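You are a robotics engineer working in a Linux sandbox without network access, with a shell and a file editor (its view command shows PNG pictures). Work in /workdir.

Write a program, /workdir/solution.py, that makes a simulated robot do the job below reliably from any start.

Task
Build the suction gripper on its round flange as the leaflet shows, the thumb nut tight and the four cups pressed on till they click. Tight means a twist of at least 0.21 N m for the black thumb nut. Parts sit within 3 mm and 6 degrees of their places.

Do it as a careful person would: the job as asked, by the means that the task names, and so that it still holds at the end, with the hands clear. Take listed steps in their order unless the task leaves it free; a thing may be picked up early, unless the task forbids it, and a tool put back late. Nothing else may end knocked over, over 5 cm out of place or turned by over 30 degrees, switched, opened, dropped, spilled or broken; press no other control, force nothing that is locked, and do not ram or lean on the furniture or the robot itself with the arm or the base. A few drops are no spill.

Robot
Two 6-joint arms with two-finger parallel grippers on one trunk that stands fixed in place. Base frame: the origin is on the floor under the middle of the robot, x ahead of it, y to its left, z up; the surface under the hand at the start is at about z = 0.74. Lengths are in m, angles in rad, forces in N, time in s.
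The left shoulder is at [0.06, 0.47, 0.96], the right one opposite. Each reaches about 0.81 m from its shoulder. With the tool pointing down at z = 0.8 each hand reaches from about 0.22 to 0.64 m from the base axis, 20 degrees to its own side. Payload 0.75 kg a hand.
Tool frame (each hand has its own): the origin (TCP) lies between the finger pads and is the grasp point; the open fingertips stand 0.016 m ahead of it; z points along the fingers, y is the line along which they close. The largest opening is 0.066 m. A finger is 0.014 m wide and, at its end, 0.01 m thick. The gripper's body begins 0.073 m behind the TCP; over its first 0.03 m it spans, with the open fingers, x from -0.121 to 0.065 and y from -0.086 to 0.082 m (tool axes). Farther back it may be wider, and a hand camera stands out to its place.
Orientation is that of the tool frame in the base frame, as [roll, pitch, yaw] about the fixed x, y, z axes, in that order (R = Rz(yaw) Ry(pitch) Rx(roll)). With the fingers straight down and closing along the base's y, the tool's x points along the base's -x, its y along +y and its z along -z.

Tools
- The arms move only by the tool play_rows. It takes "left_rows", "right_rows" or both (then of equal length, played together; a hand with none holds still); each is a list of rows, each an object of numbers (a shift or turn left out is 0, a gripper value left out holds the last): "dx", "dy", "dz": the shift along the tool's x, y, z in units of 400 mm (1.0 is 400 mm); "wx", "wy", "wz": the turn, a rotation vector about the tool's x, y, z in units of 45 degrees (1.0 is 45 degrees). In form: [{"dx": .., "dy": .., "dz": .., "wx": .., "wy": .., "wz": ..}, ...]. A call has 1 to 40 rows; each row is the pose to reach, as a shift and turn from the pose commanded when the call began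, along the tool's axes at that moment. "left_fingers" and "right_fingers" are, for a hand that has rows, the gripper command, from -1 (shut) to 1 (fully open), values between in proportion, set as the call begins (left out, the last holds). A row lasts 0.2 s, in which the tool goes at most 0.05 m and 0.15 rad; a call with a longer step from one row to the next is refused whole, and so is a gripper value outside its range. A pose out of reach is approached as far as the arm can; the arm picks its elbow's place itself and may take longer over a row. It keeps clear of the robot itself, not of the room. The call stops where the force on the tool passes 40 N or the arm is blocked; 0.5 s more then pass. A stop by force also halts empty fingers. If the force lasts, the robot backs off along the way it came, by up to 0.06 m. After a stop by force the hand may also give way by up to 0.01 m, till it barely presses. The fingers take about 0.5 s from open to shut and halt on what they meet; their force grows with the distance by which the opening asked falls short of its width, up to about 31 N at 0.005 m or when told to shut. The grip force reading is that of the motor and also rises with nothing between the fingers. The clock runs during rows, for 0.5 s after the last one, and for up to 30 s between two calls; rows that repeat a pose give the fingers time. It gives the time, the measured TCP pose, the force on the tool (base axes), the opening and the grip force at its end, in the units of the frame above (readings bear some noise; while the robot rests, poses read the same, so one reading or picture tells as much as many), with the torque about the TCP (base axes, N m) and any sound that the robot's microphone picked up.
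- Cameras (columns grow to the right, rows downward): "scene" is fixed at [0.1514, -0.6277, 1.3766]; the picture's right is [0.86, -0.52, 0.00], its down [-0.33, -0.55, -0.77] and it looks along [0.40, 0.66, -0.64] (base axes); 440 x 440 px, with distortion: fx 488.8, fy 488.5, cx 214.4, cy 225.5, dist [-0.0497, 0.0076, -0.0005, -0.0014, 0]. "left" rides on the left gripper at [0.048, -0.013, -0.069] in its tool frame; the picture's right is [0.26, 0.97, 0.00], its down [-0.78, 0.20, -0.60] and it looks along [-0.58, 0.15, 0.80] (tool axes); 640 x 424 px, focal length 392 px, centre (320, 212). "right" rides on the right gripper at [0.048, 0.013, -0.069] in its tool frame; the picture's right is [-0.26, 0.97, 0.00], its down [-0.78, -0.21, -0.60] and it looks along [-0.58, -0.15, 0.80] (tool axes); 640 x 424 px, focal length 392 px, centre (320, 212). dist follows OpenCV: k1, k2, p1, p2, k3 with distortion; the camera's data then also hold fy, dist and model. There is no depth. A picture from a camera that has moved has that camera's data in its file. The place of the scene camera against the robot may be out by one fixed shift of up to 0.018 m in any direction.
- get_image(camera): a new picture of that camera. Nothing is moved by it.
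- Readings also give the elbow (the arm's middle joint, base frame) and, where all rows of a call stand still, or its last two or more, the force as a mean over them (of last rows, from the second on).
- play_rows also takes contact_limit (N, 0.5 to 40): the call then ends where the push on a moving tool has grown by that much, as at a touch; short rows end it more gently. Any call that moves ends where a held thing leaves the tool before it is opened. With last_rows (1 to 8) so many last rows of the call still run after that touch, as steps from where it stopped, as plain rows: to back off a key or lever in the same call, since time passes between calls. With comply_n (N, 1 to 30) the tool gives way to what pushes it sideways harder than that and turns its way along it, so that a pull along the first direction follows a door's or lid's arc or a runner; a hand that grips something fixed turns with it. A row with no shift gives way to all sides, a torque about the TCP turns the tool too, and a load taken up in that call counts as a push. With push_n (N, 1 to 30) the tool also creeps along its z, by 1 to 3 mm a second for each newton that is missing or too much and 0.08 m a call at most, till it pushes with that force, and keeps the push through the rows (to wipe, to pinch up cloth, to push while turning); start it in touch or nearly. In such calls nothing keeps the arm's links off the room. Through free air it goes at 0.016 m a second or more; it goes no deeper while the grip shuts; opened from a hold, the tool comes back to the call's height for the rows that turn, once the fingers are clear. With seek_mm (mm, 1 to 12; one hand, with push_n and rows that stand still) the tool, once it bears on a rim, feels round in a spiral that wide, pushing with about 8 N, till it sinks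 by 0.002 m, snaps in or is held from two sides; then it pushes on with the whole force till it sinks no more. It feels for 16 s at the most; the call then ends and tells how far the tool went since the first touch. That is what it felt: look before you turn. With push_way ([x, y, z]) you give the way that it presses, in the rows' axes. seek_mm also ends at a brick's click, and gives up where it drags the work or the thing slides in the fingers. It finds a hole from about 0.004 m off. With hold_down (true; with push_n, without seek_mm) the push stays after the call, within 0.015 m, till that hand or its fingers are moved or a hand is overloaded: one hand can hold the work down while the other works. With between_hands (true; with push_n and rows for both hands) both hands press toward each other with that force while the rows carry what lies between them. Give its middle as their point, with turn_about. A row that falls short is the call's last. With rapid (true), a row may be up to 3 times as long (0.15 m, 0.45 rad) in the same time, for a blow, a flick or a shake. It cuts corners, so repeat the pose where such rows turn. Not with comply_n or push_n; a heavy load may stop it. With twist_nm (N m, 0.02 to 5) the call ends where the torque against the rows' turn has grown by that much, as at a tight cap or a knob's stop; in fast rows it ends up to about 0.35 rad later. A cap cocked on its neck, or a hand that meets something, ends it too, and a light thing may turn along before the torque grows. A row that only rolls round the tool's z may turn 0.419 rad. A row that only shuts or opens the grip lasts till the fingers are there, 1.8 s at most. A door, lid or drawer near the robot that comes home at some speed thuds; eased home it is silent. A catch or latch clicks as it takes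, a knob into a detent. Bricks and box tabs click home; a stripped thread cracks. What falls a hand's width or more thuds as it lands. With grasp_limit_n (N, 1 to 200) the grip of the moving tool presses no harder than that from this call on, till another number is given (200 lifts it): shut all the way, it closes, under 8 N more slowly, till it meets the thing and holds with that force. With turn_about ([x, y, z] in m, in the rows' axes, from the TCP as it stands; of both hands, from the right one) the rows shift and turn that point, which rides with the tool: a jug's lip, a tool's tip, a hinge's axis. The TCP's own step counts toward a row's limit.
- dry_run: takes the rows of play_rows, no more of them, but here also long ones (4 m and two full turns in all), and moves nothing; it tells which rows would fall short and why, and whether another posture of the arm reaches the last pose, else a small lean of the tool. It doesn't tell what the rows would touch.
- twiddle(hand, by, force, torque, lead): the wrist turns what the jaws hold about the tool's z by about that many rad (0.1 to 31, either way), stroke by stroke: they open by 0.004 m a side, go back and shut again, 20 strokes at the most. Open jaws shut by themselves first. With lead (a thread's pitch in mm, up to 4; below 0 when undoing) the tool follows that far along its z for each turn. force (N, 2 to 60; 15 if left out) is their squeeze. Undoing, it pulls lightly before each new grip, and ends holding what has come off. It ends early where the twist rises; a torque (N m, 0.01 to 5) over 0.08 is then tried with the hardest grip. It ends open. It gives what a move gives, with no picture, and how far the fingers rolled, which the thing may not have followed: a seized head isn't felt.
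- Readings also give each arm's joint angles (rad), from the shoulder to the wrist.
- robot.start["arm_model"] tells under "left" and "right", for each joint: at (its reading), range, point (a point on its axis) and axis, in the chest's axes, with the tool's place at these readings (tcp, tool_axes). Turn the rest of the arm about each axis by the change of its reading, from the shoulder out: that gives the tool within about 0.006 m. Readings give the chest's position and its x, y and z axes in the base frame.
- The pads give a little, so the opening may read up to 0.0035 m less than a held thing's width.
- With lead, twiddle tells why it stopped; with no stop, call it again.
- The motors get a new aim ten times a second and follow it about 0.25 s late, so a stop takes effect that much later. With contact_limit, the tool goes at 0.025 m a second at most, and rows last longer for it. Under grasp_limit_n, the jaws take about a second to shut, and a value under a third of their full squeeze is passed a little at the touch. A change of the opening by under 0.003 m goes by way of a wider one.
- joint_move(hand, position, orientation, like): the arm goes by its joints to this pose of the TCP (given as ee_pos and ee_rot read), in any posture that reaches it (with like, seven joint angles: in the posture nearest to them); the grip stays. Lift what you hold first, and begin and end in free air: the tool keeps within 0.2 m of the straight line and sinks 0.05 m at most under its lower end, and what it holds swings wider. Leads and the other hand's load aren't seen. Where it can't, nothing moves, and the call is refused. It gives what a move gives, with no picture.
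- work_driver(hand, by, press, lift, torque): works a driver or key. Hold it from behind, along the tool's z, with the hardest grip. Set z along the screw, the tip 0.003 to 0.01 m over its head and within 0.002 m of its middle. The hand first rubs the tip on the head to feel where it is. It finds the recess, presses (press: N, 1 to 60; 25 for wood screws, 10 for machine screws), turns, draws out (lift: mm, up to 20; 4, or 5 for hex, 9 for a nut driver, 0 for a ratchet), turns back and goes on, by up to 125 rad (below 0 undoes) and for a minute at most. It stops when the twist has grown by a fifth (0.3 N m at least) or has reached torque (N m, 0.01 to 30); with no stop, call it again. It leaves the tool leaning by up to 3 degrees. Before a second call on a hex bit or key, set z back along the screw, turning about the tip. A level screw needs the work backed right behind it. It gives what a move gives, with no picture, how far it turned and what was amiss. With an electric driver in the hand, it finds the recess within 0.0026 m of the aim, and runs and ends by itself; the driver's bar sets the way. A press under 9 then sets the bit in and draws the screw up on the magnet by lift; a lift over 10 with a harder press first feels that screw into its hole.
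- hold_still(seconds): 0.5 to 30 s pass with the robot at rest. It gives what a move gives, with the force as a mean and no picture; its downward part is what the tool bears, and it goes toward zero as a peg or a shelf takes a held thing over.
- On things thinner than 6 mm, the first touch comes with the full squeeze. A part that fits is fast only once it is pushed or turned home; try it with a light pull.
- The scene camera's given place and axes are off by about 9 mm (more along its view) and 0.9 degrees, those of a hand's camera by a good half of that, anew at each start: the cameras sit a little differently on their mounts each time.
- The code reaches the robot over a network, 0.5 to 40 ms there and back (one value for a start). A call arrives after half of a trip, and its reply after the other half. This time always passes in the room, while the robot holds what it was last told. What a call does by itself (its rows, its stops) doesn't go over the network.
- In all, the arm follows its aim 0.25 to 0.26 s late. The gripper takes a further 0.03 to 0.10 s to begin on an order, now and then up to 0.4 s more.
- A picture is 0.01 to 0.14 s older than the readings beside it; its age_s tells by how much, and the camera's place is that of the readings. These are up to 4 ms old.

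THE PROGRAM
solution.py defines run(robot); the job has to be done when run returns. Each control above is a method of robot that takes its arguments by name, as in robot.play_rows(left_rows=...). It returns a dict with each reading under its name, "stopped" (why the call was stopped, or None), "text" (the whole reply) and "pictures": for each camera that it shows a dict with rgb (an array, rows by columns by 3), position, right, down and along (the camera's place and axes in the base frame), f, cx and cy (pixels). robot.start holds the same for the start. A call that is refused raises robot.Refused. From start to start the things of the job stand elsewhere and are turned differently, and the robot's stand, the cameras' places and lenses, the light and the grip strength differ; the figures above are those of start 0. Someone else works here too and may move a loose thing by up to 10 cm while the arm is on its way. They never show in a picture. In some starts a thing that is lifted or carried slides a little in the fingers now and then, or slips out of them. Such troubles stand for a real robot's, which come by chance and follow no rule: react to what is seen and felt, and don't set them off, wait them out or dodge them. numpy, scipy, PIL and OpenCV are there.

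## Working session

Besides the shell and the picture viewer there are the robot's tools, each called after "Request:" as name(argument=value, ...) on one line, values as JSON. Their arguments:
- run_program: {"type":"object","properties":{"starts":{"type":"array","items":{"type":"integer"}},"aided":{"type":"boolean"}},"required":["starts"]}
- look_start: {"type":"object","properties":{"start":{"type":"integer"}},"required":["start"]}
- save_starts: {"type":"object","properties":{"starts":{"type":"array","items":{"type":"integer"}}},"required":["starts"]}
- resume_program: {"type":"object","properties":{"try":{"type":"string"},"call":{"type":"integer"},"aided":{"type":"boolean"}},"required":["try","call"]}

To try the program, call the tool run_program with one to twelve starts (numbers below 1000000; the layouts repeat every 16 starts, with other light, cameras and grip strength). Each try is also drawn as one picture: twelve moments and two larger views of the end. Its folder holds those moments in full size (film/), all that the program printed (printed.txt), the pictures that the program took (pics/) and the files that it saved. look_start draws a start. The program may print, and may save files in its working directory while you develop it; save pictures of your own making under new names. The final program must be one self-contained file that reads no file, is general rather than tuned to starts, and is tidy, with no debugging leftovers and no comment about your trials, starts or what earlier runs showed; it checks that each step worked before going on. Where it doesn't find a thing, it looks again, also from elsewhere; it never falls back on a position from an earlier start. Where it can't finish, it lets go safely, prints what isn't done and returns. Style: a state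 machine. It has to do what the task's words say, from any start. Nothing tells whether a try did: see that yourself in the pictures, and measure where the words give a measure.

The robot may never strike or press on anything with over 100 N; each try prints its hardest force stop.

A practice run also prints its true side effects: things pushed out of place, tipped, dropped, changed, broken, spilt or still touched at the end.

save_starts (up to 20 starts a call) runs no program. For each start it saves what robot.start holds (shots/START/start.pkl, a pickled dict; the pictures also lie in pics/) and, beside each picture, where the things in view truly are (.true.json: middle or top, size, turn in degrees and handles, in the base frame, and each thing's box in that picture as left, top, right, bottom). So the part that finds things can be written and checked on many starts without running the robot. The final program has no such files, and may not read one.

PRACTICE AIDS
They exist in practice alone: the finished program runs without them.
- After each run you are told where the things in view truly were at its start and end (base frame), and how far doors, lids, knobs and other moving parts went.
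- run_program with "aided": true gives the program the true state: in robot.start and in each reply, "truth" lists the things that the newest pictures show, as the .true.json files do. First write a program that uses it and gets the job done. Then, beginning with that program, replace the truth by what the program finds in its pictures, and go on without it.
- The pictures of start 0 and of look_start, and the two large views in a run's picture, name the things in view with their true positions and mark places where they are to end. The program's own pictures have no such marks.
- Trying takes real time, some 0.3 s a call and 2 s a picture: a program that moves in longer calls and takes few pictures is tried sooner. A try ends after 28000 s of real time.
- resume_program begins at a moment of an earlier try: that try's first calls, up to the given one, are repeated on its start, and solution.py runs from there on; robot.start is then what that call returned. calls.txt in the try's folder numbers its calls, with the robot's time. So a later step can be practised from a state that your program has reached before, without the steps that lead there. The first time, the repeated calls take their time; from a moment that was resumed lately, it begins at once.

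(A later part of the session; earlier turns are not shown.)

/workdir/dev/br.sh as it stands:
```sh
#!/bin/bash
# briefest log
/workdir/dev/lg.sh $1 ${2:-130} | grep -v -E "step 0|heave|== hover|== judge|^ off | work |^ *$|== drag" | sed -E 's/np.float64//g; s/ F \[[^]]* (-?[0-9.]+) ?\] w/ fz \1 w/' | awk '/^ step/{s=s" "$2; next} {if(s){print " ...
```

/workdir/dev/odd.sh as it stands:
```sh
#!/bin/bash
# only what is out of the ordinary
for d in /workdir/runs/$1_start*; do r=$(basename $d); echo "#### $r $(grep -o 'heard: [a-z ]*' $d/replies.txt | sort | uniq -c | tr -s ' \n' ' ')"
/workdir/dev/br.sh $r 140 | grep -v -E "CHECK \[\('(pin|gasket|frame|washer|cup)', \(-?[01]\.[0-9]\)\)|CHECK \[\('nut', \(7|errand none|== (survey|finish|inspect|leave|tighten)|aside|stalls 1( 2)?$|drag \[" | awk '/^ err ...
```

Request:
run_program(starts=[144,145,146,147,148,149,150,151,152,153,154,155])

```text
start 144: the program ran to its end; ended at 1242 s after 754 calls; force stops 0; side effects: none; picture: runs/033_start144/film.png
truly, at the start (base frame, m): gripper flange middle [0.464, 0.042, 0.777], turned -102.0 degrees; dowel pin middle [0.417, -0.292, 0.755], turned -21.0 degrees; dowel pin middle [0.367, 0.148, 0.755], turned -88.0 degrees; red gasket middle [0.277, -0.048, 0.742], turned 83.0 degrees; blue cup frame middle [0.497, 0.248, 0.758], turned 140.0 degrees; thick washer middle [0.314, -0.261, 0.742], turned 4.0 degrees; black thumb nut middle [0.361, 0.089, 0.747], turned 141.0 degrees; orange suction cup middle [0.292, -0.131, 0.754], turned 72.0 degrees; orange suction cup middle [0.632, -0.185, 0.754], turned 180.0 degrees; orange suction cup middle [0.314, -0.192, 0.754], turned -63.0 degrees; orange suction cup middle [0.364, -0.026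, 0.754], turned -50.0 degrees; wooden rest block middle [0.325, 0.2, 0.747], turned -90.0 degrees; wooden parts board middle [0.435, -0.175, 0.749], turned -90.0 degrees
truly, at the end (base frame, m): gripper flange middle [0.452, 0.124, 0.777], turned -166.0 degrees; dowel pin middle [0.426, 0.118, 0.783], turned -159.0 degrees; dowel pin middle [0.478, 0.131, 0.783], turned -144.0 degrees; red gasket middle [0.452, 0.124, 0.784], turned 12.0 degrees; blue cup frame middle [0.452, 0.125, 0.804], turned -166.0 degrees; black thumb nut middle [0.452, 0.124, 0.809], turned 136.0 degrees; orange suction cup middle [0.391, 0.145, 0.826], turned 43.0 degrees; orange suction cup middle [0.514, 0.105, 0.826], turned -61.0 degrees; orange suction cup middle [0.498, 0.171, 0.826], turned 41.0 degrees; orange suction cup middle [0.407, 0.079, 0.826], turned -95.0 degrees; red mushroom head middle [0.345, 0.56, 0.754], turned -90.0 degrees; new element middle [0.395, -0.59, 0.767], turned -90.0 degrees; wooden rest block middle [0.325, 0.2, 0.747], turned -90.0 degrees; white fuse middle [0.47, 0.573, 0.765], turned -90.0 degrees; orange lamp lens middle [0.31, 0.63, 0.751], turned -90.0 degrees; grey fuse cap middle [0.38, 0.63, 0.754], turned -90.0 degrees
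The suction gripper is built.

start 145: the program ran to its end; ended at 1289 s after 733 calls; force stops 0; side effects: none; picture: runs/033_start145/film.png
truly, at the start (base frame, m): gripper flange middle [0.35, 0.138, 0.777], turned -151.0 degrees; dowel pin middle [0.425, -0.236, 0.755], turned -7.0 degrees; red gasket middle [0.534, 0.171, 0.751], turned 33.0 degrees; blue cup frame middle [0.465, 0.301, 0.758], turned -169.0 degrees; thick washer middle [0.372, -0.191, 0.742], turned 148.0 degrees; black thumb nut middle [0.507, 0.142, 0.747], turned -157.0 degrees; orange suction cup middle [0.314, -0.148, 0.754], turned 121.0 degrees; orange suction cup middle [0.54, 0.031, 0.754], turned 135.0 degrees; orange suction cup middle [0.454, 0.099, 0.754], turned 86.0 degrees; orange suction cup middle [0.563, -0.147, 0.754], turned 167.0 degrees; wooden parts board middle [0.435, -0.075, 0.749], turned -90.0 degrees; wooden rest block middle [0.325, 0.3, 0.747], turned -90.0 degrees
truly, at the end (base frame, m): gripper flange middle [0.355, 0.137, 0.777], turned 176.0 degrees; dowel pin middle [0.328, 0.139, 0.783], turned 145.0 degrees; dowel pin middle [0.382, 0.136, 0.783], turned 65.0 degrees; red gasket middle [0.355, 0.137, 0.784], turned 176.0 degrees; blue cup frame middle [0.355, 0.138, 0.804], turned 176.0 degrees; thick washer middle [0.355, 0.137, 0.8], turned 100.0 degrees; black thumb nut middle [0.355, 0.137, 0.809], turned 178.0 degrees; orange suction cup middle [0.408, 0.1, 0.826], turned 51.0 degrees; orange suction cup middle [0.303, 0.176, 0.826], turned -178.0 degrees; orange suction cup middle [0.298, 0.108, 0.826], turned -85.0 degrees; orange suction cup middle [0.413, 0.168, 0.826], turned -20.0 degrees; new element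 middle [0.395, -0.49, 0.767], turned -90.0 degrees; wooden rest block middle [0.325, 0.3, 0.747], turned -90.0 degrees; clogged element middle [0.435, -0.64, 0.799], turned -90.0 degrees; white fuse middle [0.47, 0.673, 0.765], turned -90.0 degrees; white fuse middle [0.47, 0.713, 0.765], turned -90.0 degrees
The suction gripper is built.

start 146: the program ran to its end; ended at 1002 s after 580 calls; force stops 0; side effects: none; picture: runs/033_start146/film.png
truly, at the start (base frame, m): gripper flange middle [0.368, 0.046, 0.777], turned 32.0 degrees; dowel pin middle [0.247, 0.043, 0.755], turned -23.0 degrees; dowel pin middle [0.332, 0.138, 0.755], turned 18.0 degrees; red gasket middle [0.306, 0.281, 0.742], turned 72.0 degrees; blue cup frame middle [0.473, 0.257, 0.758], turned 18.0 degrees; thick washer middle [0.518, 0.087, 0.742], turned -165.0 degrees; black thumb nut middle [0.293, -0.271, 0.747], turned -96.0 degrees; orange suction cup middle [0.372, -0.347, 0.754], turned -77.0 degrees; orange suction cup middle [0.449, -0.332, 0.754], turned 84.0 degrees; orange suction cup middle [0.553, -0.181, 0.754], turned 131.0 degrees; orange suction cup middle [0.54, 0.03, 0.754], turned -111.0 degrees; wooden rest block middle [0.325, 0.2, 0.747], turned -90.0 degrees; wooden parts board middle [0.435, -0.175, 0.749], turned -90.0 degrees; gripper leaflet middle [0.708, -0.004, 0.873], turned -94.0 degrees
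truly, at the end (base frame, m): gripper flange middle [0.371, 0.05, 0.777], turned -32.0 degrees; dowel pin middle [0.394, 0.036, 0.783], turned 83.0 degrees; dowel pin middle [0.348, 0.064, 0.783], turned -111.0 degrees; red gasket middle [0.371, 0.05, 0.784], turned 148.0 degrees; blue cup frame middle [0.371, 0.051, 0.804], turned -32.0 degrees; thick washer middle [0.371, 0.05, 0.8], turned 107.0 degrees; black thumb nut middle [0.371, 0.05, 0.809], turned 78.0 degrees; orange suction cup middle [0.306, 0.051, 0.826], turned -153.0 degrees; orange suction cup middle [0.4, -0.007, 0.826], turned 20.0 degrees; orange suction cup middle [0.435, 0.051, 0.826], turned 113.0 degrees; orange suction cup middle [0.342, 0.109, 0.826], turned -163.0 degrees; new element middle [0.395, -0.59, 0.767], turned -90.0 degrees; wooden rest block middle [0.325, 0.2, 0.747], turned -90.0 degrees; wooden parts board middle [0.435, -0.175, 0.749], turned -90.0 degrees; dark parts rack middle [0.505, 0.635, 0.75], turned -90.0 degrees; clear relay middle [0.545, 0.635, 0.766], turned -90.0 degrees
The suction gripper is built.

start 147: the program ran to its end; ended at 1095 s after 671 calls; force stops 0; side effects: none; picture: runs/033_start147/film.png
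truly, at the start (base frame, m): gripper flange middle [0.404, 0.001, 0.777], turned -177.0 degrees; dowel pin middle [0.382, -0.104, 0.755], turned -137.0 degrees; dowel pin middle [0.589, -0.25, 0.755], turned 22.0 degrees; red gasket middle [0.338, 0.144, 0.751], turned -100.0 degrees; blue cup frame middle [0.503, 0.241, 0.758], turned -11.0 degrees; thick washer middle [0.402, -0.246, 0.742], turned 174.0 degrees; black thumb nut middle [0.533, -0.062, 0.747], turned 109.0 degrees; orange suction cup middle [0.439, 0.111, 0.754], turned -55.0 degrees; orange suction cup middle [0.541, 0.001, 0.754], turned -153.0 degrees; orange suction cup middle [0.511, 0.118, 0.754], turned 31.0 degrees; orange suction cup middle [0.338, -0.172, 0.754], turned -159.0 degrees; wooden rest block middle [0.371, 0.15, 0.747], turned -88.0 degrees; wooden parts board middle [0.485, -0.225, 0.749], turned -90.0 degrees
truly, at the end (base frame, m): gripper flange middle [0.358, 0.032, 0.777], turned 21.0 degrees; dowel pin middle [0.332, 0.023, 0.783], turned 153.0 degrees; red gasket middle [0.358, 0.033, 0.784], turned 20.0 degrees; blue cup frame middle [0.358, 0.032, 0.804], turned -160.0 degrees; black thumb nut middle [0.358, 0.032, 0.809], turned 26.0 degrees; orange suction cup middle [0.294, 0.045, 0.826], turned 126.0 degrees; orange suction cup middle [0.421, 0.019, 0.826], turned 169.0 degrees; orange suction cup middle [0.397, 0.083, 0.826], turned -1.0 degrees; orange suction cup middle [0.318, -0.019, 0.826], turned -77.0 degrees; wooden rest block middle [0.371, 0.149, 0.747], turned -88.0 degrees; wooden parts board middle [0.485, -0.225, 0.749], turned -90.0 degrees; new element middle [0.445, -0.64, 0.767], turned -90.0 degrees; dark parts rack middle [0.555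, 0.585, 0.75], turned -90.0 degrees
The suction gripper is built.

start 148: the program ran to its end; ended at 1149 s after 684 calls; force stops 0; side effects: none; picture: runs/033_start148/film.png
truly, at the start (base frame, m): gripper flange middle [0.382, -0.002, 0.777], turned -90.0 degrees; dowel pin middle [0.278, -0.249, 0.755], turned 175.0 degrees; dowel pin middle [0.46, 0.083, 0.755], turned 147.0 degrees; red gasket middle [0.596, -0.042, 0.742], turned 72.0 degrees; blue cup frame middle [0.513, 0.212, 0.758], turned 95.0 degrees; thick washer middle [0.322, -0.148, 0.742], turned 133.0 degrees; black thumb nut middle [0.34, -0.222, 0.747], turned -171.0 degrees; orange suction cup middle [0.414, 0.126, 0.754], turned -110.0 degrees; orange suction cup middle [0.594, -0.143, 0.754], turned -93.0 degrees; orange suction cup middle [0.348, 0.104, 0.754], turned 27.0 degrees; orange suction cup middle [0.62, -0.233, 0.754], turned -93.0 degrees; wooden parts board middle [0.435, -0.175, 0.749], turned -90.0 degrees; wooden rest block middle [0.325, 0.2, 0.747], turned -90.0 degrees
truly, at the end (base frame, m): gripper flange middle [0.306, -0.003, 0.777], turned -125.0 degrees; dowel pin middle [0.291, -0.025, 0.783], turned 43.0 degrees; dowel pin middle [0.322, 0.019, 0.783], turned 77.0 degrees; red gasket middle [0.307, -0.003, 0.784], turned 55.0 degrees; blue cup frame middle [0.306, -0.004, 0.804], turned -127.0 degrees; black thumb nut middle [0.306, -0.003, 0.809], turned -21.0 degrees; orange suction cup middle [0.246, -0.028, 0.826], turned 117.0 degrees; orange suction cup middle [0.366, 0.02, 0.826], turned -64.0 degrees; orange suction cup middle [0.312, 0.06, 0.826], turned -141.0 degrees; orange suction cup middle [0.301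, -0.068, 0.826], turned 1.0 degrees; new element middle [0.395, -0.59, 0.767], turned -90.0 degrees; wooden rest block middle [0.325, 0.2, 0.747], turned -90.0 degrees; wooden parts board middle [0.435, -0.175, 0.749], turned -90.0 degrees; clogged element middle [0.435, -0.74, 0.799], turned -90.0 degrees
The suction gripper is built.

start 149: the program ran to its end; ended at 1045 s after 634 calls; force stops 0; side effects: none; picture: runs/033_start149/film.png
truly, at the start (base frame, m): gripper flange middle [0.518, -0.06, 0.777], turned -108.0 degrees; dowel pin middle [0.369, -0.063, 0.755], turned -111.0 degrees; red gasket middle [0.323, 0.197, 0.742], turned -13.0 degrees; blue cup frame middle [0.539, 0.142, 0.758], turned 38.0 degrees; thick washer middle [0.392, -0.414, 0.742], turned 61.0 degrees; black thumb nut middle [0.407, 0.0, 0.747], turned -123.0 degrees; orange suction cup middle [0.503, -0.308, 0.762], turned -83.0 degrees; orange suction cup middle [0.268, -0.187, 0.754], turned -127.0 degrees; orange suction cup middle [0.343, -0.21, 0.754], turned -124.0 degrees; orange suction cup middle [0.318, -0.109, 0.754], turned 148.0 degrees; wooden parts board middle [0.459, -0.245, 0.749], turned -90.0 degrees; wooden rest block middle [0.325, 0.1, 0.747], turned -90.0 degrees; gripper leaflet middle [0.77, -0.146, 0.873], turned -89.0 degrees; red mushroom head middle [0.345, 0.46, 0.754], turned -90.0 degrees
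truly, at the end (base frame, m): gripper flange middle [0.317, 0.013, 0.777], turned -132.0 degrees; dowel pin middle [0.335, 0.033, 0.783], turned 130.0 degrees; dowel pin middle [0.299, -0.007, 0.783], turned -146.0 degrees; red gasket middle [0.318, 0.013, 0.784], turned -131.0 degrees; blue cup frame middle [0.317, 0.014, 0.804], turned -131.0 degrees; black thumb nut middle [0.317, 0.013, 0.809], turned -140.0 degrees; orange suction cup middle [0.327, 0.078, 0.826], turned -105.0 degrees; orange suction cup middle [0.379, 0.033, 0.826], turned 125.0 degrees; orange suction cup middle [0.255, -0.006, 0.826], turned -52.0 degrees; orange suction cup middle [0.307, -0.05, 0.826], turned 97.0 degrees; red mushroom head middle [0.345, 0.46, 0.754], turned -90.0 degrees; orange lamp lens middle [0.31, 0.53, 0.751], turned -90.0 degrees; grey fuse cap middle [0.38, 0.53, 0.754], turned -90.0 degrees; white fuse middle [0.47, 0.473, 0.765], turned -90.0 degrees; white fuse middle [0.47, 0.513, 0.765], turned -90.0 degrees; wooden parts board middle [0.459, -0.245, 0.749], turned -90.0 degrees
The suction gripper is built.

start 150: the program ran to its end; ended at 1518 s after 873 calls; force stops 0; side effects: none; picture: runs/033_start150/film.png
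truly, at the start (base frame, m): gripper flange middle [0.541, 0.206, 0.777], turned 13.0 degrees; dowel pin middle [0.39, 0.094, 0.755], turned -127.0 degrees; dowel pin middle [0.419, 0.003, 0.755], turned 134.0 degrees; red gasket middle [0.297, 0.267, 0.742], turned 6.0 degrees; blue cup frame middle [0.554, 0.009, 0.758], turned -31.0 degrees; thick washer middle [0.553, -0.172, 0.742], turned 5.0 degrees; black thumb nut middle [0.305, -0.158, 0.747], turned 154.0 degrees; orange suction cup middle [0.428, -0.165, 0.762], turned 93.0 degrees; orange suction cup middle [0.293, -0.255, 0.754], turned -33.0 degrees; orange suction cup middle [0.376, -0.031, 0.754], turned 60.0 degrees; orange suction cup middle [0.404, -0.048, 0.76], turned 4.0 degrees; wooden rest block middle [0.325, 0.2, 0.747], turned -90.0 degrees; wooden parts board middle [0.426, -0.193, 0.749], turned -85.0 degrees
truly, at the end (base frame, m): gripper flange middle [0.495, 0.216, 0.777], turned -80.0 degrees; dowel pin middle [0.49, 0.242, 0.783], turned 82.0 degrees; dowel pin middle [0.5, 0.189, 0.783], turned 142.0 degrees; red gasket middle [0.495, 0.215, 0.784], turned -80.0 degrees; blue cup frame middle [0.495, 0.215, 0.804], turned 100.0 degrees; black thumb nut middle [0.495, 0.216, 0.809], turned -48.0 degrees; orange suction cup middle [0.519, 0.275, 0.826], turned -167.0 degrees; orange suction cup middle [0.471, 0.155, 0.826], turned -145.0 degrees; orange suction cup middle [0.452, 0.263, 0.826], turned -170.0 degrees; orange suction cup middle [0.538, 0.167, 0.826], turned -18.0 degrees; red mushroom head middle [0.345, 0.56, 0.754], turned -90.0 degrees; new element middle [0.395, -0.59, 0.767], turned -90.0 degrees; wooden rest block middle [0.325, 0.2, 0.747], turned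 -90.0 degrees; white fuse middle [0.47, 0.573, 0.765], turned -90.0 degrees; grey fuse cap middle [0.38, 0.63, 0.754], turned -90.0 degrees; wooden parts board middle [0.426, -0.193, 0.749], turned -85.0 degrees
The suction gripper is built.

start 151: the program ran to its end; ended at 1078 s after 635 calls; force stops 0; side effects: none; picture: runs/033_start151/film.png
truly, at the start (base frame, m): gripper flange middle [0.435, 0.165, 0.777], turned -120.0 degrees; dowel pin middle [0.414, 0.071, 0.755], turned 80.0 degrees; dowel pin middle [0.508, -0.124, 0.763], turned -15.0 degrees; blue cup frame middle [0.519, 0.355, 0.758], turned -149.0 degrees; thick washer middle [0.386, -0.153, 0.742], turned 45.0 degrees; black thumb nut middle [0.32, 0.089, 0.747], turned 102.0 degrees; orange suction cup middle [0.63, -0.106, 0.754], turned 20.0 degrees; orange suction cup middle [0.309, 0.01, 0.754], turned 72.0 degrees; orange suction cup middle [0.326, -0.106, 0.754], turned -36.0 degrees; orange suction cup middle [0.577, 0.196, 0.754], turned 129.0 degrees; wooden parts board middle [0.451, -0.078, 0.749], turned -83.0 degrees; wooden rest block middle [0.375, 0.3, 0.747], turned -90.0 degrees; red mushroom head middle [0.395, 0.66, 0.754], turned -90.0 degrees
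truly, at the end (base frame, m): gripper flange middle [0.431, 0.168, 0.777], turned 173.0 degrees; dowel pin middle [0.458, 0.165, 0.783], turned -11.0 degrees; dowel pin middle [0.405, 0.171, 0.783], turned -104.0 degrees; red gasket middle [0.431, 0.169, 0.784], turned -7.0 degrees; blue cup frame middle [0.431, 0.168, 0.804], turned -7.0 degrees; black thumb nut middle [0.431, 0.168, 0.809], turned -17.0 degrees; orange suction cup middle [0.373, 0.141, 0.826], turned 39.0 degrees; orange suction cup middle [0.38, 0.208, 0.826], turned 180.0 degrees; orange suction cup middle [0.482, 0.128, 0.826], turned -45.0 degrees; orange suction cup middle [0.49, 0.195, 0.826], turned -160.0 degrees; wooden rest block middle [0.375, 0.3, 0.747], turned -90.0 degrees; new element middle [0.445, -0.49, 0.767], turned -90.0 degrees; clogged element middle [0.485, -0.64, 0.799], turned -90.0 degrees; red mushroom head middle [0.395, 0.66, 0.754], turned -90.0 degrees; orange lamp lens middle [0.36, 0.73, 0.751], turned -90.0 degrees; white fuse middle [0.52, 0.673, 0.765], turned -90.0 degrees
The suction gripper is built.

start 152: the program ran to its end; ended at 1036 s after 591 calls; force stops 0; side effects: none; picture: runs/033_start152/film.png
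truly, at the start (base frame, m): gripper flange middle [0.423, 0.058, 0.777], turned -171.0 degrees; dowel pin middle [0.341, -0.214, 0.755], turned -119.0 degrees; dowel pin middle [0.32, 0.161, 0.755], turned 102.0 degrees; red gasket middle [0.617, 0.185, 0.742], turned 159.0 degrees; blue cup frame middle [0.497, 0.314, 0.758], turned -103.0 degrees; thick washer middle [0.509, -0.282, 0.742], turned -63.0 degrees; black thumb nut middle [0.322, 0.117, 0.747], turned -120.0 degrees; orange suction cup middle [0.318, 0.281, 0.754], turned -162.0 degrees; orange suction cup middle [0.618, -0.244, 0.754], turned 179.0 degrees; orange suction cup middle [0.558, 0.028, 0.754], turned -70.0 degrees; orange suction cup middle [0.544, 0.105, 0.754], turned -20.0 degrees; wooden parts board middle [0.485, -0.125, 0.749], turned -90.0 degrees; wooden rest block middle [0.375, 0.25, 0.747], turned -90.0 degrees
truly, at the end (base frame, m): gripper flange middle [0.428, 0.041, 0.777], turned 76.0 degrees; dowel pin middle [0.421, 0.016, 0.783], turned 122.0 degrees; dowel pin middle [0.435, 0.067, 0.783], turned -94.0 degrees; red gasket middle [0.428, 0.041, 0.784], turned 75.0 degrees; blue cup frame middle [0.427, 0.041, 0.804], turned -106.0 degrees; black thumb nut middle [0.428, 0.041, 0.809], turned 84.0 degrees; orange suction cup middle [0.411, 0.103, 0.826], turned 102.0 degrees; orange suction cup middle [0.379, -0.002, 0.826], turned -95.0 degrees; orange suction cup middle [0.558, 0.028, 0.754], turned -70.0 degrees; orange suction cup middle [0.476, 0.084, 0.826], turned 34.0 degrees; wooden rest block middle [0.375, 0.25, 0.747], turned -90.0 degrees; new element middle [0.445, -0.54, 0.767], turned -90.0 degrees; white fuse middle [0.52, 0.623, 0.765],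 turned -90.0 degrees; clogged element middle [0.485, -0.69, 0.799], turned -90.0 degrees; wooden parts board middle [0.485, -0.125, 0.749], turned -90.0 degrees
Not done: cup (no hand can take the cup to its place).

start 153: the program ran to its end; ended at 1366 s after 829 calls; force stops 0; side effects: none; picture: runs/033_start153/film.png
truly, at the start (base frame, m): gripper flange middle [0.389, -0.047, 0.777], turned -91.0 degrees; dowel pin middle [0.526, -0.408, 0.755], turned 162.0 degrees; dowel pin middle [0.326, 0.048, 0.755], turned -141.0 degrees; red gasket middle [0.397, 0.056, 0.742], turned -160.0 degrees; blue cup frame middle [0.533, 0.03, 0.758], turned -165.0 degrees; thick washer middle [0.279, -0.183, 0.742], turned -116.0 degrees; black thumb nut middle [0.286, -0.102, 0.747], turned 81.0 degrees; orange suction cup middle [0.297, -0.011, 0.754], turned -141.0 degrees; orange suction cup middle [0.575, -0.155, 0.754], turned 12.0 degrees; orange suction cup middle [0.317, -0.316, 0.754], turned -43.0 degrees; orange suction cup middle [0.586, -0.245, 0.754], turned 120.0 degrees; wooden rest block middle [0.325, 0.1, 0.747], turned -90.0 degrees; wooden parts board middle [0.435, -0.275, 0.749], turned -90.0 degrees
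truly, at the end (base frame, m): gripper flange middle [0.451, 0.173, 0.777], turned -152.0 degrees; dowel pin middle [0.427, 0.16, 0.783], turned 155.0 degrees; dowel pin middle [0.474, 0.185, 0.783], turned -7.0 degrees; red gasket middle [0.451, 0.173, 0.784], turned 27.0 degrees; blue cup frame middle [0.45, 0.172, 0.804], turned 29.0 degrees; black thumb nut middle [0.451, 0.173, 0.809], turned 8.0 degrees; orange suction cup middle [0.385, 0.175, 0.826], turned -5.0 degrees; orange suction cup middle [0.515, 0.169, 0.826], turned 103.0 degrees; orange suction cup middle [0.481, 0.229, 0.826], turned -46.0 degrees; orange suction cup middle [0.419, 0.116, 0.826], turned 170.0 degrees; red mushroom head middle [0.345, 0.46, 0.754], turned -90.0 degrees; orange lamp lens middle [0.31, 0.53, 0.751], turned -90.0 degrees; grey fuse cap middle [0.38, 0.53, 0.754], turned -90.0 degrees; white fuse middle [0.47, 0.473, 0.765], turned -90.0 degrees; wooden parts board middle [0.435, -0.275, 0.749], turned -90.0 degrees; white fuse middle [0.47, 0.513, 0.765], turned -90.0 degrees
The suction gripper is built.

start 154: the program ran to its end; ended at 1082 s after 634 calls; force stops 0; side effects: none; picture: runs/033_start154/film.png
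truly, at the start (base frame, m): gripper flange middle [0.372, 0.171, 0.777], turned -179.0 degrees; dowel pin middle [0.481, -0.029, 0.763], turned -157.0 degrees; dowel pin middle [0.428, -0.194, 0.763], turned -172.0 degrees; red gasket middle [0.381, 0.386, 0.742], turned -58.0 degrees; blue cup frame middle [0.543, 0.352, 0.758], turned 141.0 degrees; thick washer middle [0.379, 0.084, 0.742], turned 113.0 degrees; black thumb nut middle [0.292, -0.178, 0.747], turned -37.0 degrees; orange suction cup middle [0.384, 0.283, 0.754], turned 175.0 degrees; orange suction cup middle [0.28, -0.032, 0.754], turned 71.0 degrees; orange suction cup middle [0.297, 0.082, 0.754], turned 14.0 degrees; orange suction cup middle [0.545, 0.125, 0.754], turned -74.0 degrees; wooden rest block middle [0.325, 0.3, 0.747], turned -90.0 degrees; wooden parts board middle [0.421, -0.099, 0.749], turned -91.0 degrees
truly, at the end (base frame, m): gripper flange middle [0.363, 0.168, 0.777], turned 137.0 degrees; dowel pin middle [0.344, 0.187, 0.783], turned -121.0 degrees; dowel pin middle [0.383, 0.15, 0.783], turned -144.0 degrees; red gasket middle [0.363, 0.169, 0.784], turned 137.0 degrees; blue cup frame middle [0.363, 0.168, 0.804], turned -43.0 degrees; black thumb nut middle [0.363, 0.168, 0.809], turned 175.0 degrees; orange suction cup middle [0.38, 0.106, 0.826], turned -9.0 degrees; orange suction cup middle [0.346, 0.23, 0.826], turned -93.0 degrees; orange suction cup middle [0.427, 0.156, 0.826], turned 173.0 degrees; orange suction cup middle [0.3, 0.181, 0.826], turned 136.0 degrees; new element middle [0.395, -0.49, 0.767], turned -90.0 degrees; wooden rest block middle [0.325, 0.3, 0.747], turned -90.0 degrees; clogged element middle [0.435, -0.64, 0.799], turned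 -90.0 degrees; wooden parts board middle [0.421, -0.099, 0.749], turned -91.0 degrees; clear relay middle [0.545, 0.685, 0.766], turned -90.0 degrees
The suction gripper is built.

start 155: the program ran to its end; ended at 1329 s after 753 calls; force stops 0; side effects: none; picture: runs/033_start155/film.png
truly, at the start (base frame, m): gripper flange middle [0.239, 0.049, 0.777], turned 83.0 degrees; dowel pin middle [0.282, -0.079, 0.755], turned 68.0 degrees; dowel pin middle [0.454, -0.015, 0.755], turned 128.0 degrees; red gasket middle [0.27, 0.209, 0.752], turned -90.0 degrees; blue cup frame middle [0.409, 0.174, 0.758], turned -69.0 degrees; thick washer middle [0.449, -0.367, 0.742], turned 28.0 degrees; black thumb nut middle [0.557, -0.108, 0.747], turned -29.0 degrees; orange suction cup middle [0.262, -0.238, 0.754], turned -46.0 degrees; orange suction cup middle [0.376, -0.08, 0.754], turned -46.0 degrees; orange suction cup middle [0.409, 0.059, 0.754], turned -171.0 degrees; orange suction cup middle [0.381, 0.001, 0.754], turned 171.0 degrees; wooden rest block middle [0.238, 0.185, 0.747], turned -110.0 degrees; wooden parts board middle [0.385, -0.225, 0.749], turned -90.0 degrees
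truly, at the end (base frame, m): gripper flange middle [0.28, 0.012, 0.777], turned 135.0 degrees; dowel pin middle [0.261, 0.031, 0.783], turned -151.0 degrees; dowel pin middle [0.3, -0.008, 0.783], turned 67.0 degrees; red gasket middle [0.281, 0.011, 0.784], turned 135.0 degrees; blue cup frame middle [0.28, 0.012, 0.804], turned 135.0 degrees; black thumb nut middle [0.28, 0.012, 0.809], turned -53.0 degrees; orange suction cup middle [0.217, 0.027, 0.826], turned 137.0 degrees; orange suction cup middle [0.295, -0.051, 0.826], turned -98.0 degrees; orange suction cup middle [0.265, 0.075, 0.826], turned -162.0 degrees; orange suction cup middle [0.343, -0.003, 0.826], turned -152.0 degrees; red mushroom head middle [0.295, 0.51, 0.754], turned -90.0 degrees; white fuse middle [0.42, 0.523, 0.765], turned -90.0 degrees; grey fuse cap middle [0.33, 0.58, 0.754], turned -90.0 degrees; white fuse middle [0.42, 0.563, 0.765], turned -90.0 degrees; orange lamp lens middle [0.26, 0.58, 0.751], turned -90.0 degrees; wooden parts board middle [0.385, -0.225, 0.749], turned -90.0 degrees
The suction gripper is built.
```

```bash
cd /workdir; bash dev/odd.sh 033 | cut -c1-170 | head -70; grep -n "errand\|so far\|snap job" runs/033_start152/log.txt | tail -40
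```

```text
#### 033_start144  4 heard: snap 
 errand l flange (467,49) cost 13.9 take 2.2 lean 22 open 16 slant 22 -> [455. 130.] 0
 errand l nut (354,93) cost 0.2 take 0.1 lean 0 open 16 slant 0 -> seat
 seen False [0. 0. 0.] sup -0.01
== find 365 t 569
 found nut [282.4 77.7 747.5] lean 0
 TIGHT 0.39 0.57
#### 033_start145  4 heard: snap 
 errand l gasket (544,158) cost 4.1 take 3.0 lean 8 open 16 slant 22 -> seat
 seen False [0. 0. 0.] sup 0.02
== find 143 t 270
 found gasket [589.1 151.2 742.1] lean 0
 errand l gasket (589,151) cost 16.1 take 2.4 lean 29 open 0 slant 0 -> shove [-20. 35. 0.]
== shove 153 t 300
 shove [-0.2 0.3 3.7] fz -3.1 w0.0
 shove [ 1.4 -0.9 3.1] fz -2.7 w0.0
 shove [ 1.8 -1.4 3.3] fz -0.6 w0.0
 shove [ 1.6 -1.3 3.1] fz -1.6 w0.0
== find 164 t 315
 found gasket [586.1 156.7 742.1] lean 0
 errand l gasket (586,156) cost 15.0 take 2.3 lean 29 open 0 slant 0 -> shove [-20. 35. 0.]
== shove 175 t 346
 shove [0.5 1.5 3.7] fz -2.3 w0.0
 shove [-0.1 0.1 2.6] fz -1.2 w0.0
 shove [ 0.9 -0.7 2.6] fz -1.2 w0.0
 shove [ 0.1 -0.6 2.6] fz -1.1 w0.0
== find 186 t 361
 found gasket [578.1 168.8 742.1] lean 0
 errand l gasket (578,168) cost 12.5 take 2.2 lean 29 open 0 slant 0 -> shove [-20. 35. 0.]
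== shove 196 t 387
 shove [0.2 0.7 0.7] fz -2.5 w0.0
 shove [ 2.3 -0.4 2.4] fz -1.6 w0.0
 shove [1.3 0.2 2.2] fz -2.2 w0.0
 shove [ 1.4 -0.6 2.4] fz -0.5 w0.0
== find 207 t 402
 found gasket [569.3 183.3 742.1] lean 0
 errand l nut (510,140) cost 0.7 take 0.6 lean 7 open 16 slant 7 -> seat
 CHECK [('nut', (8.1))]
 TIGHT 0.31 0.20
#### 033_start146  4 heard: snap 
 TIGHT 0.38 0.37
#### 033_start147  4 heard: snap 
 errand r nut (530,-57) cost 3.2 take 2.1 lean 22 open 16 slant 22 -> seat
 CHECK [('nut', (8.2))]
 TIGHT 0.44 0.57
#### 033_start148  4 heard: snap 
 errand r gasket (594,-32) cost 17.3 take 9.9 lean 37 open 16 slant 37 -> [ 485. -350.] 0
 errand r gasket (485,-349) cost 0.3 take 0.1 lean 0 open 16 slant 0 -> seat
== recover 214 t 336
 slipped fz 1.3 w0.0
 errand r washer (321,-141) cost 0.2 take 0.1 lean 0 open 16 slant 0 -> seat
 flight stopped : the held thing left the tool fz -2.1 w0.0
== recover 287 t 445
 slipped fz -2.1 w0.0
 CHECK [('washer', (11.3))]
 CHECK [('washer', inf)]
== find 303 t 476
 found washer [380.7 20. 742.1] lean 0
 errand r nut (341,-215) cost 0.2 take 0.1 lean 0 open 16 slant 0 -> seat
 CHECK [('nut', (8.1))]
 TIGHT 0.33 0.66
#### 033_start149  4 heard: snap 
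 errand r flange (517,-56) cost 11.5 take 2.6 lean 22 open 16 slant 22 -> [315. 10.] 0
 TIGHT 0.33 0.64
#### 033_start150  4 heard: snap 
 TIGHT 0.31 0.29
 errand r cup (404,-48) cost 14.8 take 3.4 lean 29 open 16 slant 119 -> [305. 0.] 100
 seen False [0. 0. 0.] sup 0.02
== find 720 t 1178
 carve cup [396. -44. 759.] [1. 1.5 1.5 1.9 2. 2.3 2.4 2.4]
16:     [snap job 0]
17:  errand l flange (418,61) cost 3.5 take 0.6 lean 7 open 16 slant 7 -> [425. 130.] 0
81:     [snap job 1]
82:  errand l pin    (315,163) cost 0.1 take 0.1 lean 0 open 16 slant 0 -> seat
153:     [snap job 2]
154:  errand r pin    (339,-211) cost 3.6 take 1.2 lean 22 open 16 slant 22 -> seat
209:     [snap job 3]
210:  errand l gasket (612,189) cost 3.5 take 2.2 lean 22 open 16 slant 22 -> seat
276:     [snap job 4]
277:  errand l frame  (491,318) cost 0.5 take 0.2 lean 7 open 15 slant 7 -> seat
339:     [snap job 5]
340:  errand r washer (507,-278) cost 4.2 take 1.4 lean 22 open 16 slant 22 -> seat
395:     [snap job 6]
396:  errand l nut    (317,120) cost 0.5 take 0.2 lean 7 open 16 slant 7 -> seat
447:     [snap job 7]
448:  errand none
536:     [snap job 8]
537:  errand l cup    (312,283) cost 0.2 take 0.2 lean 0 open 16 slant 0 -> seat
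583:     [snap job 9]
584:  errand r cup    (616,-240) cost 2.2 take 1.7 lean 15 open 16 slant 14 -> seat
631:     [snap job 10]
632:  errand l cup    (540,109) cost 2.4 take 1.4 lean 22 open 16 slant 22 -> seat
678:     [snap job 11]
679:    so far none | other none
680:    so far none | other none
681:    so far none | other none
682:    so far none | other none
683:    so far none | other none
684:  errand none
```

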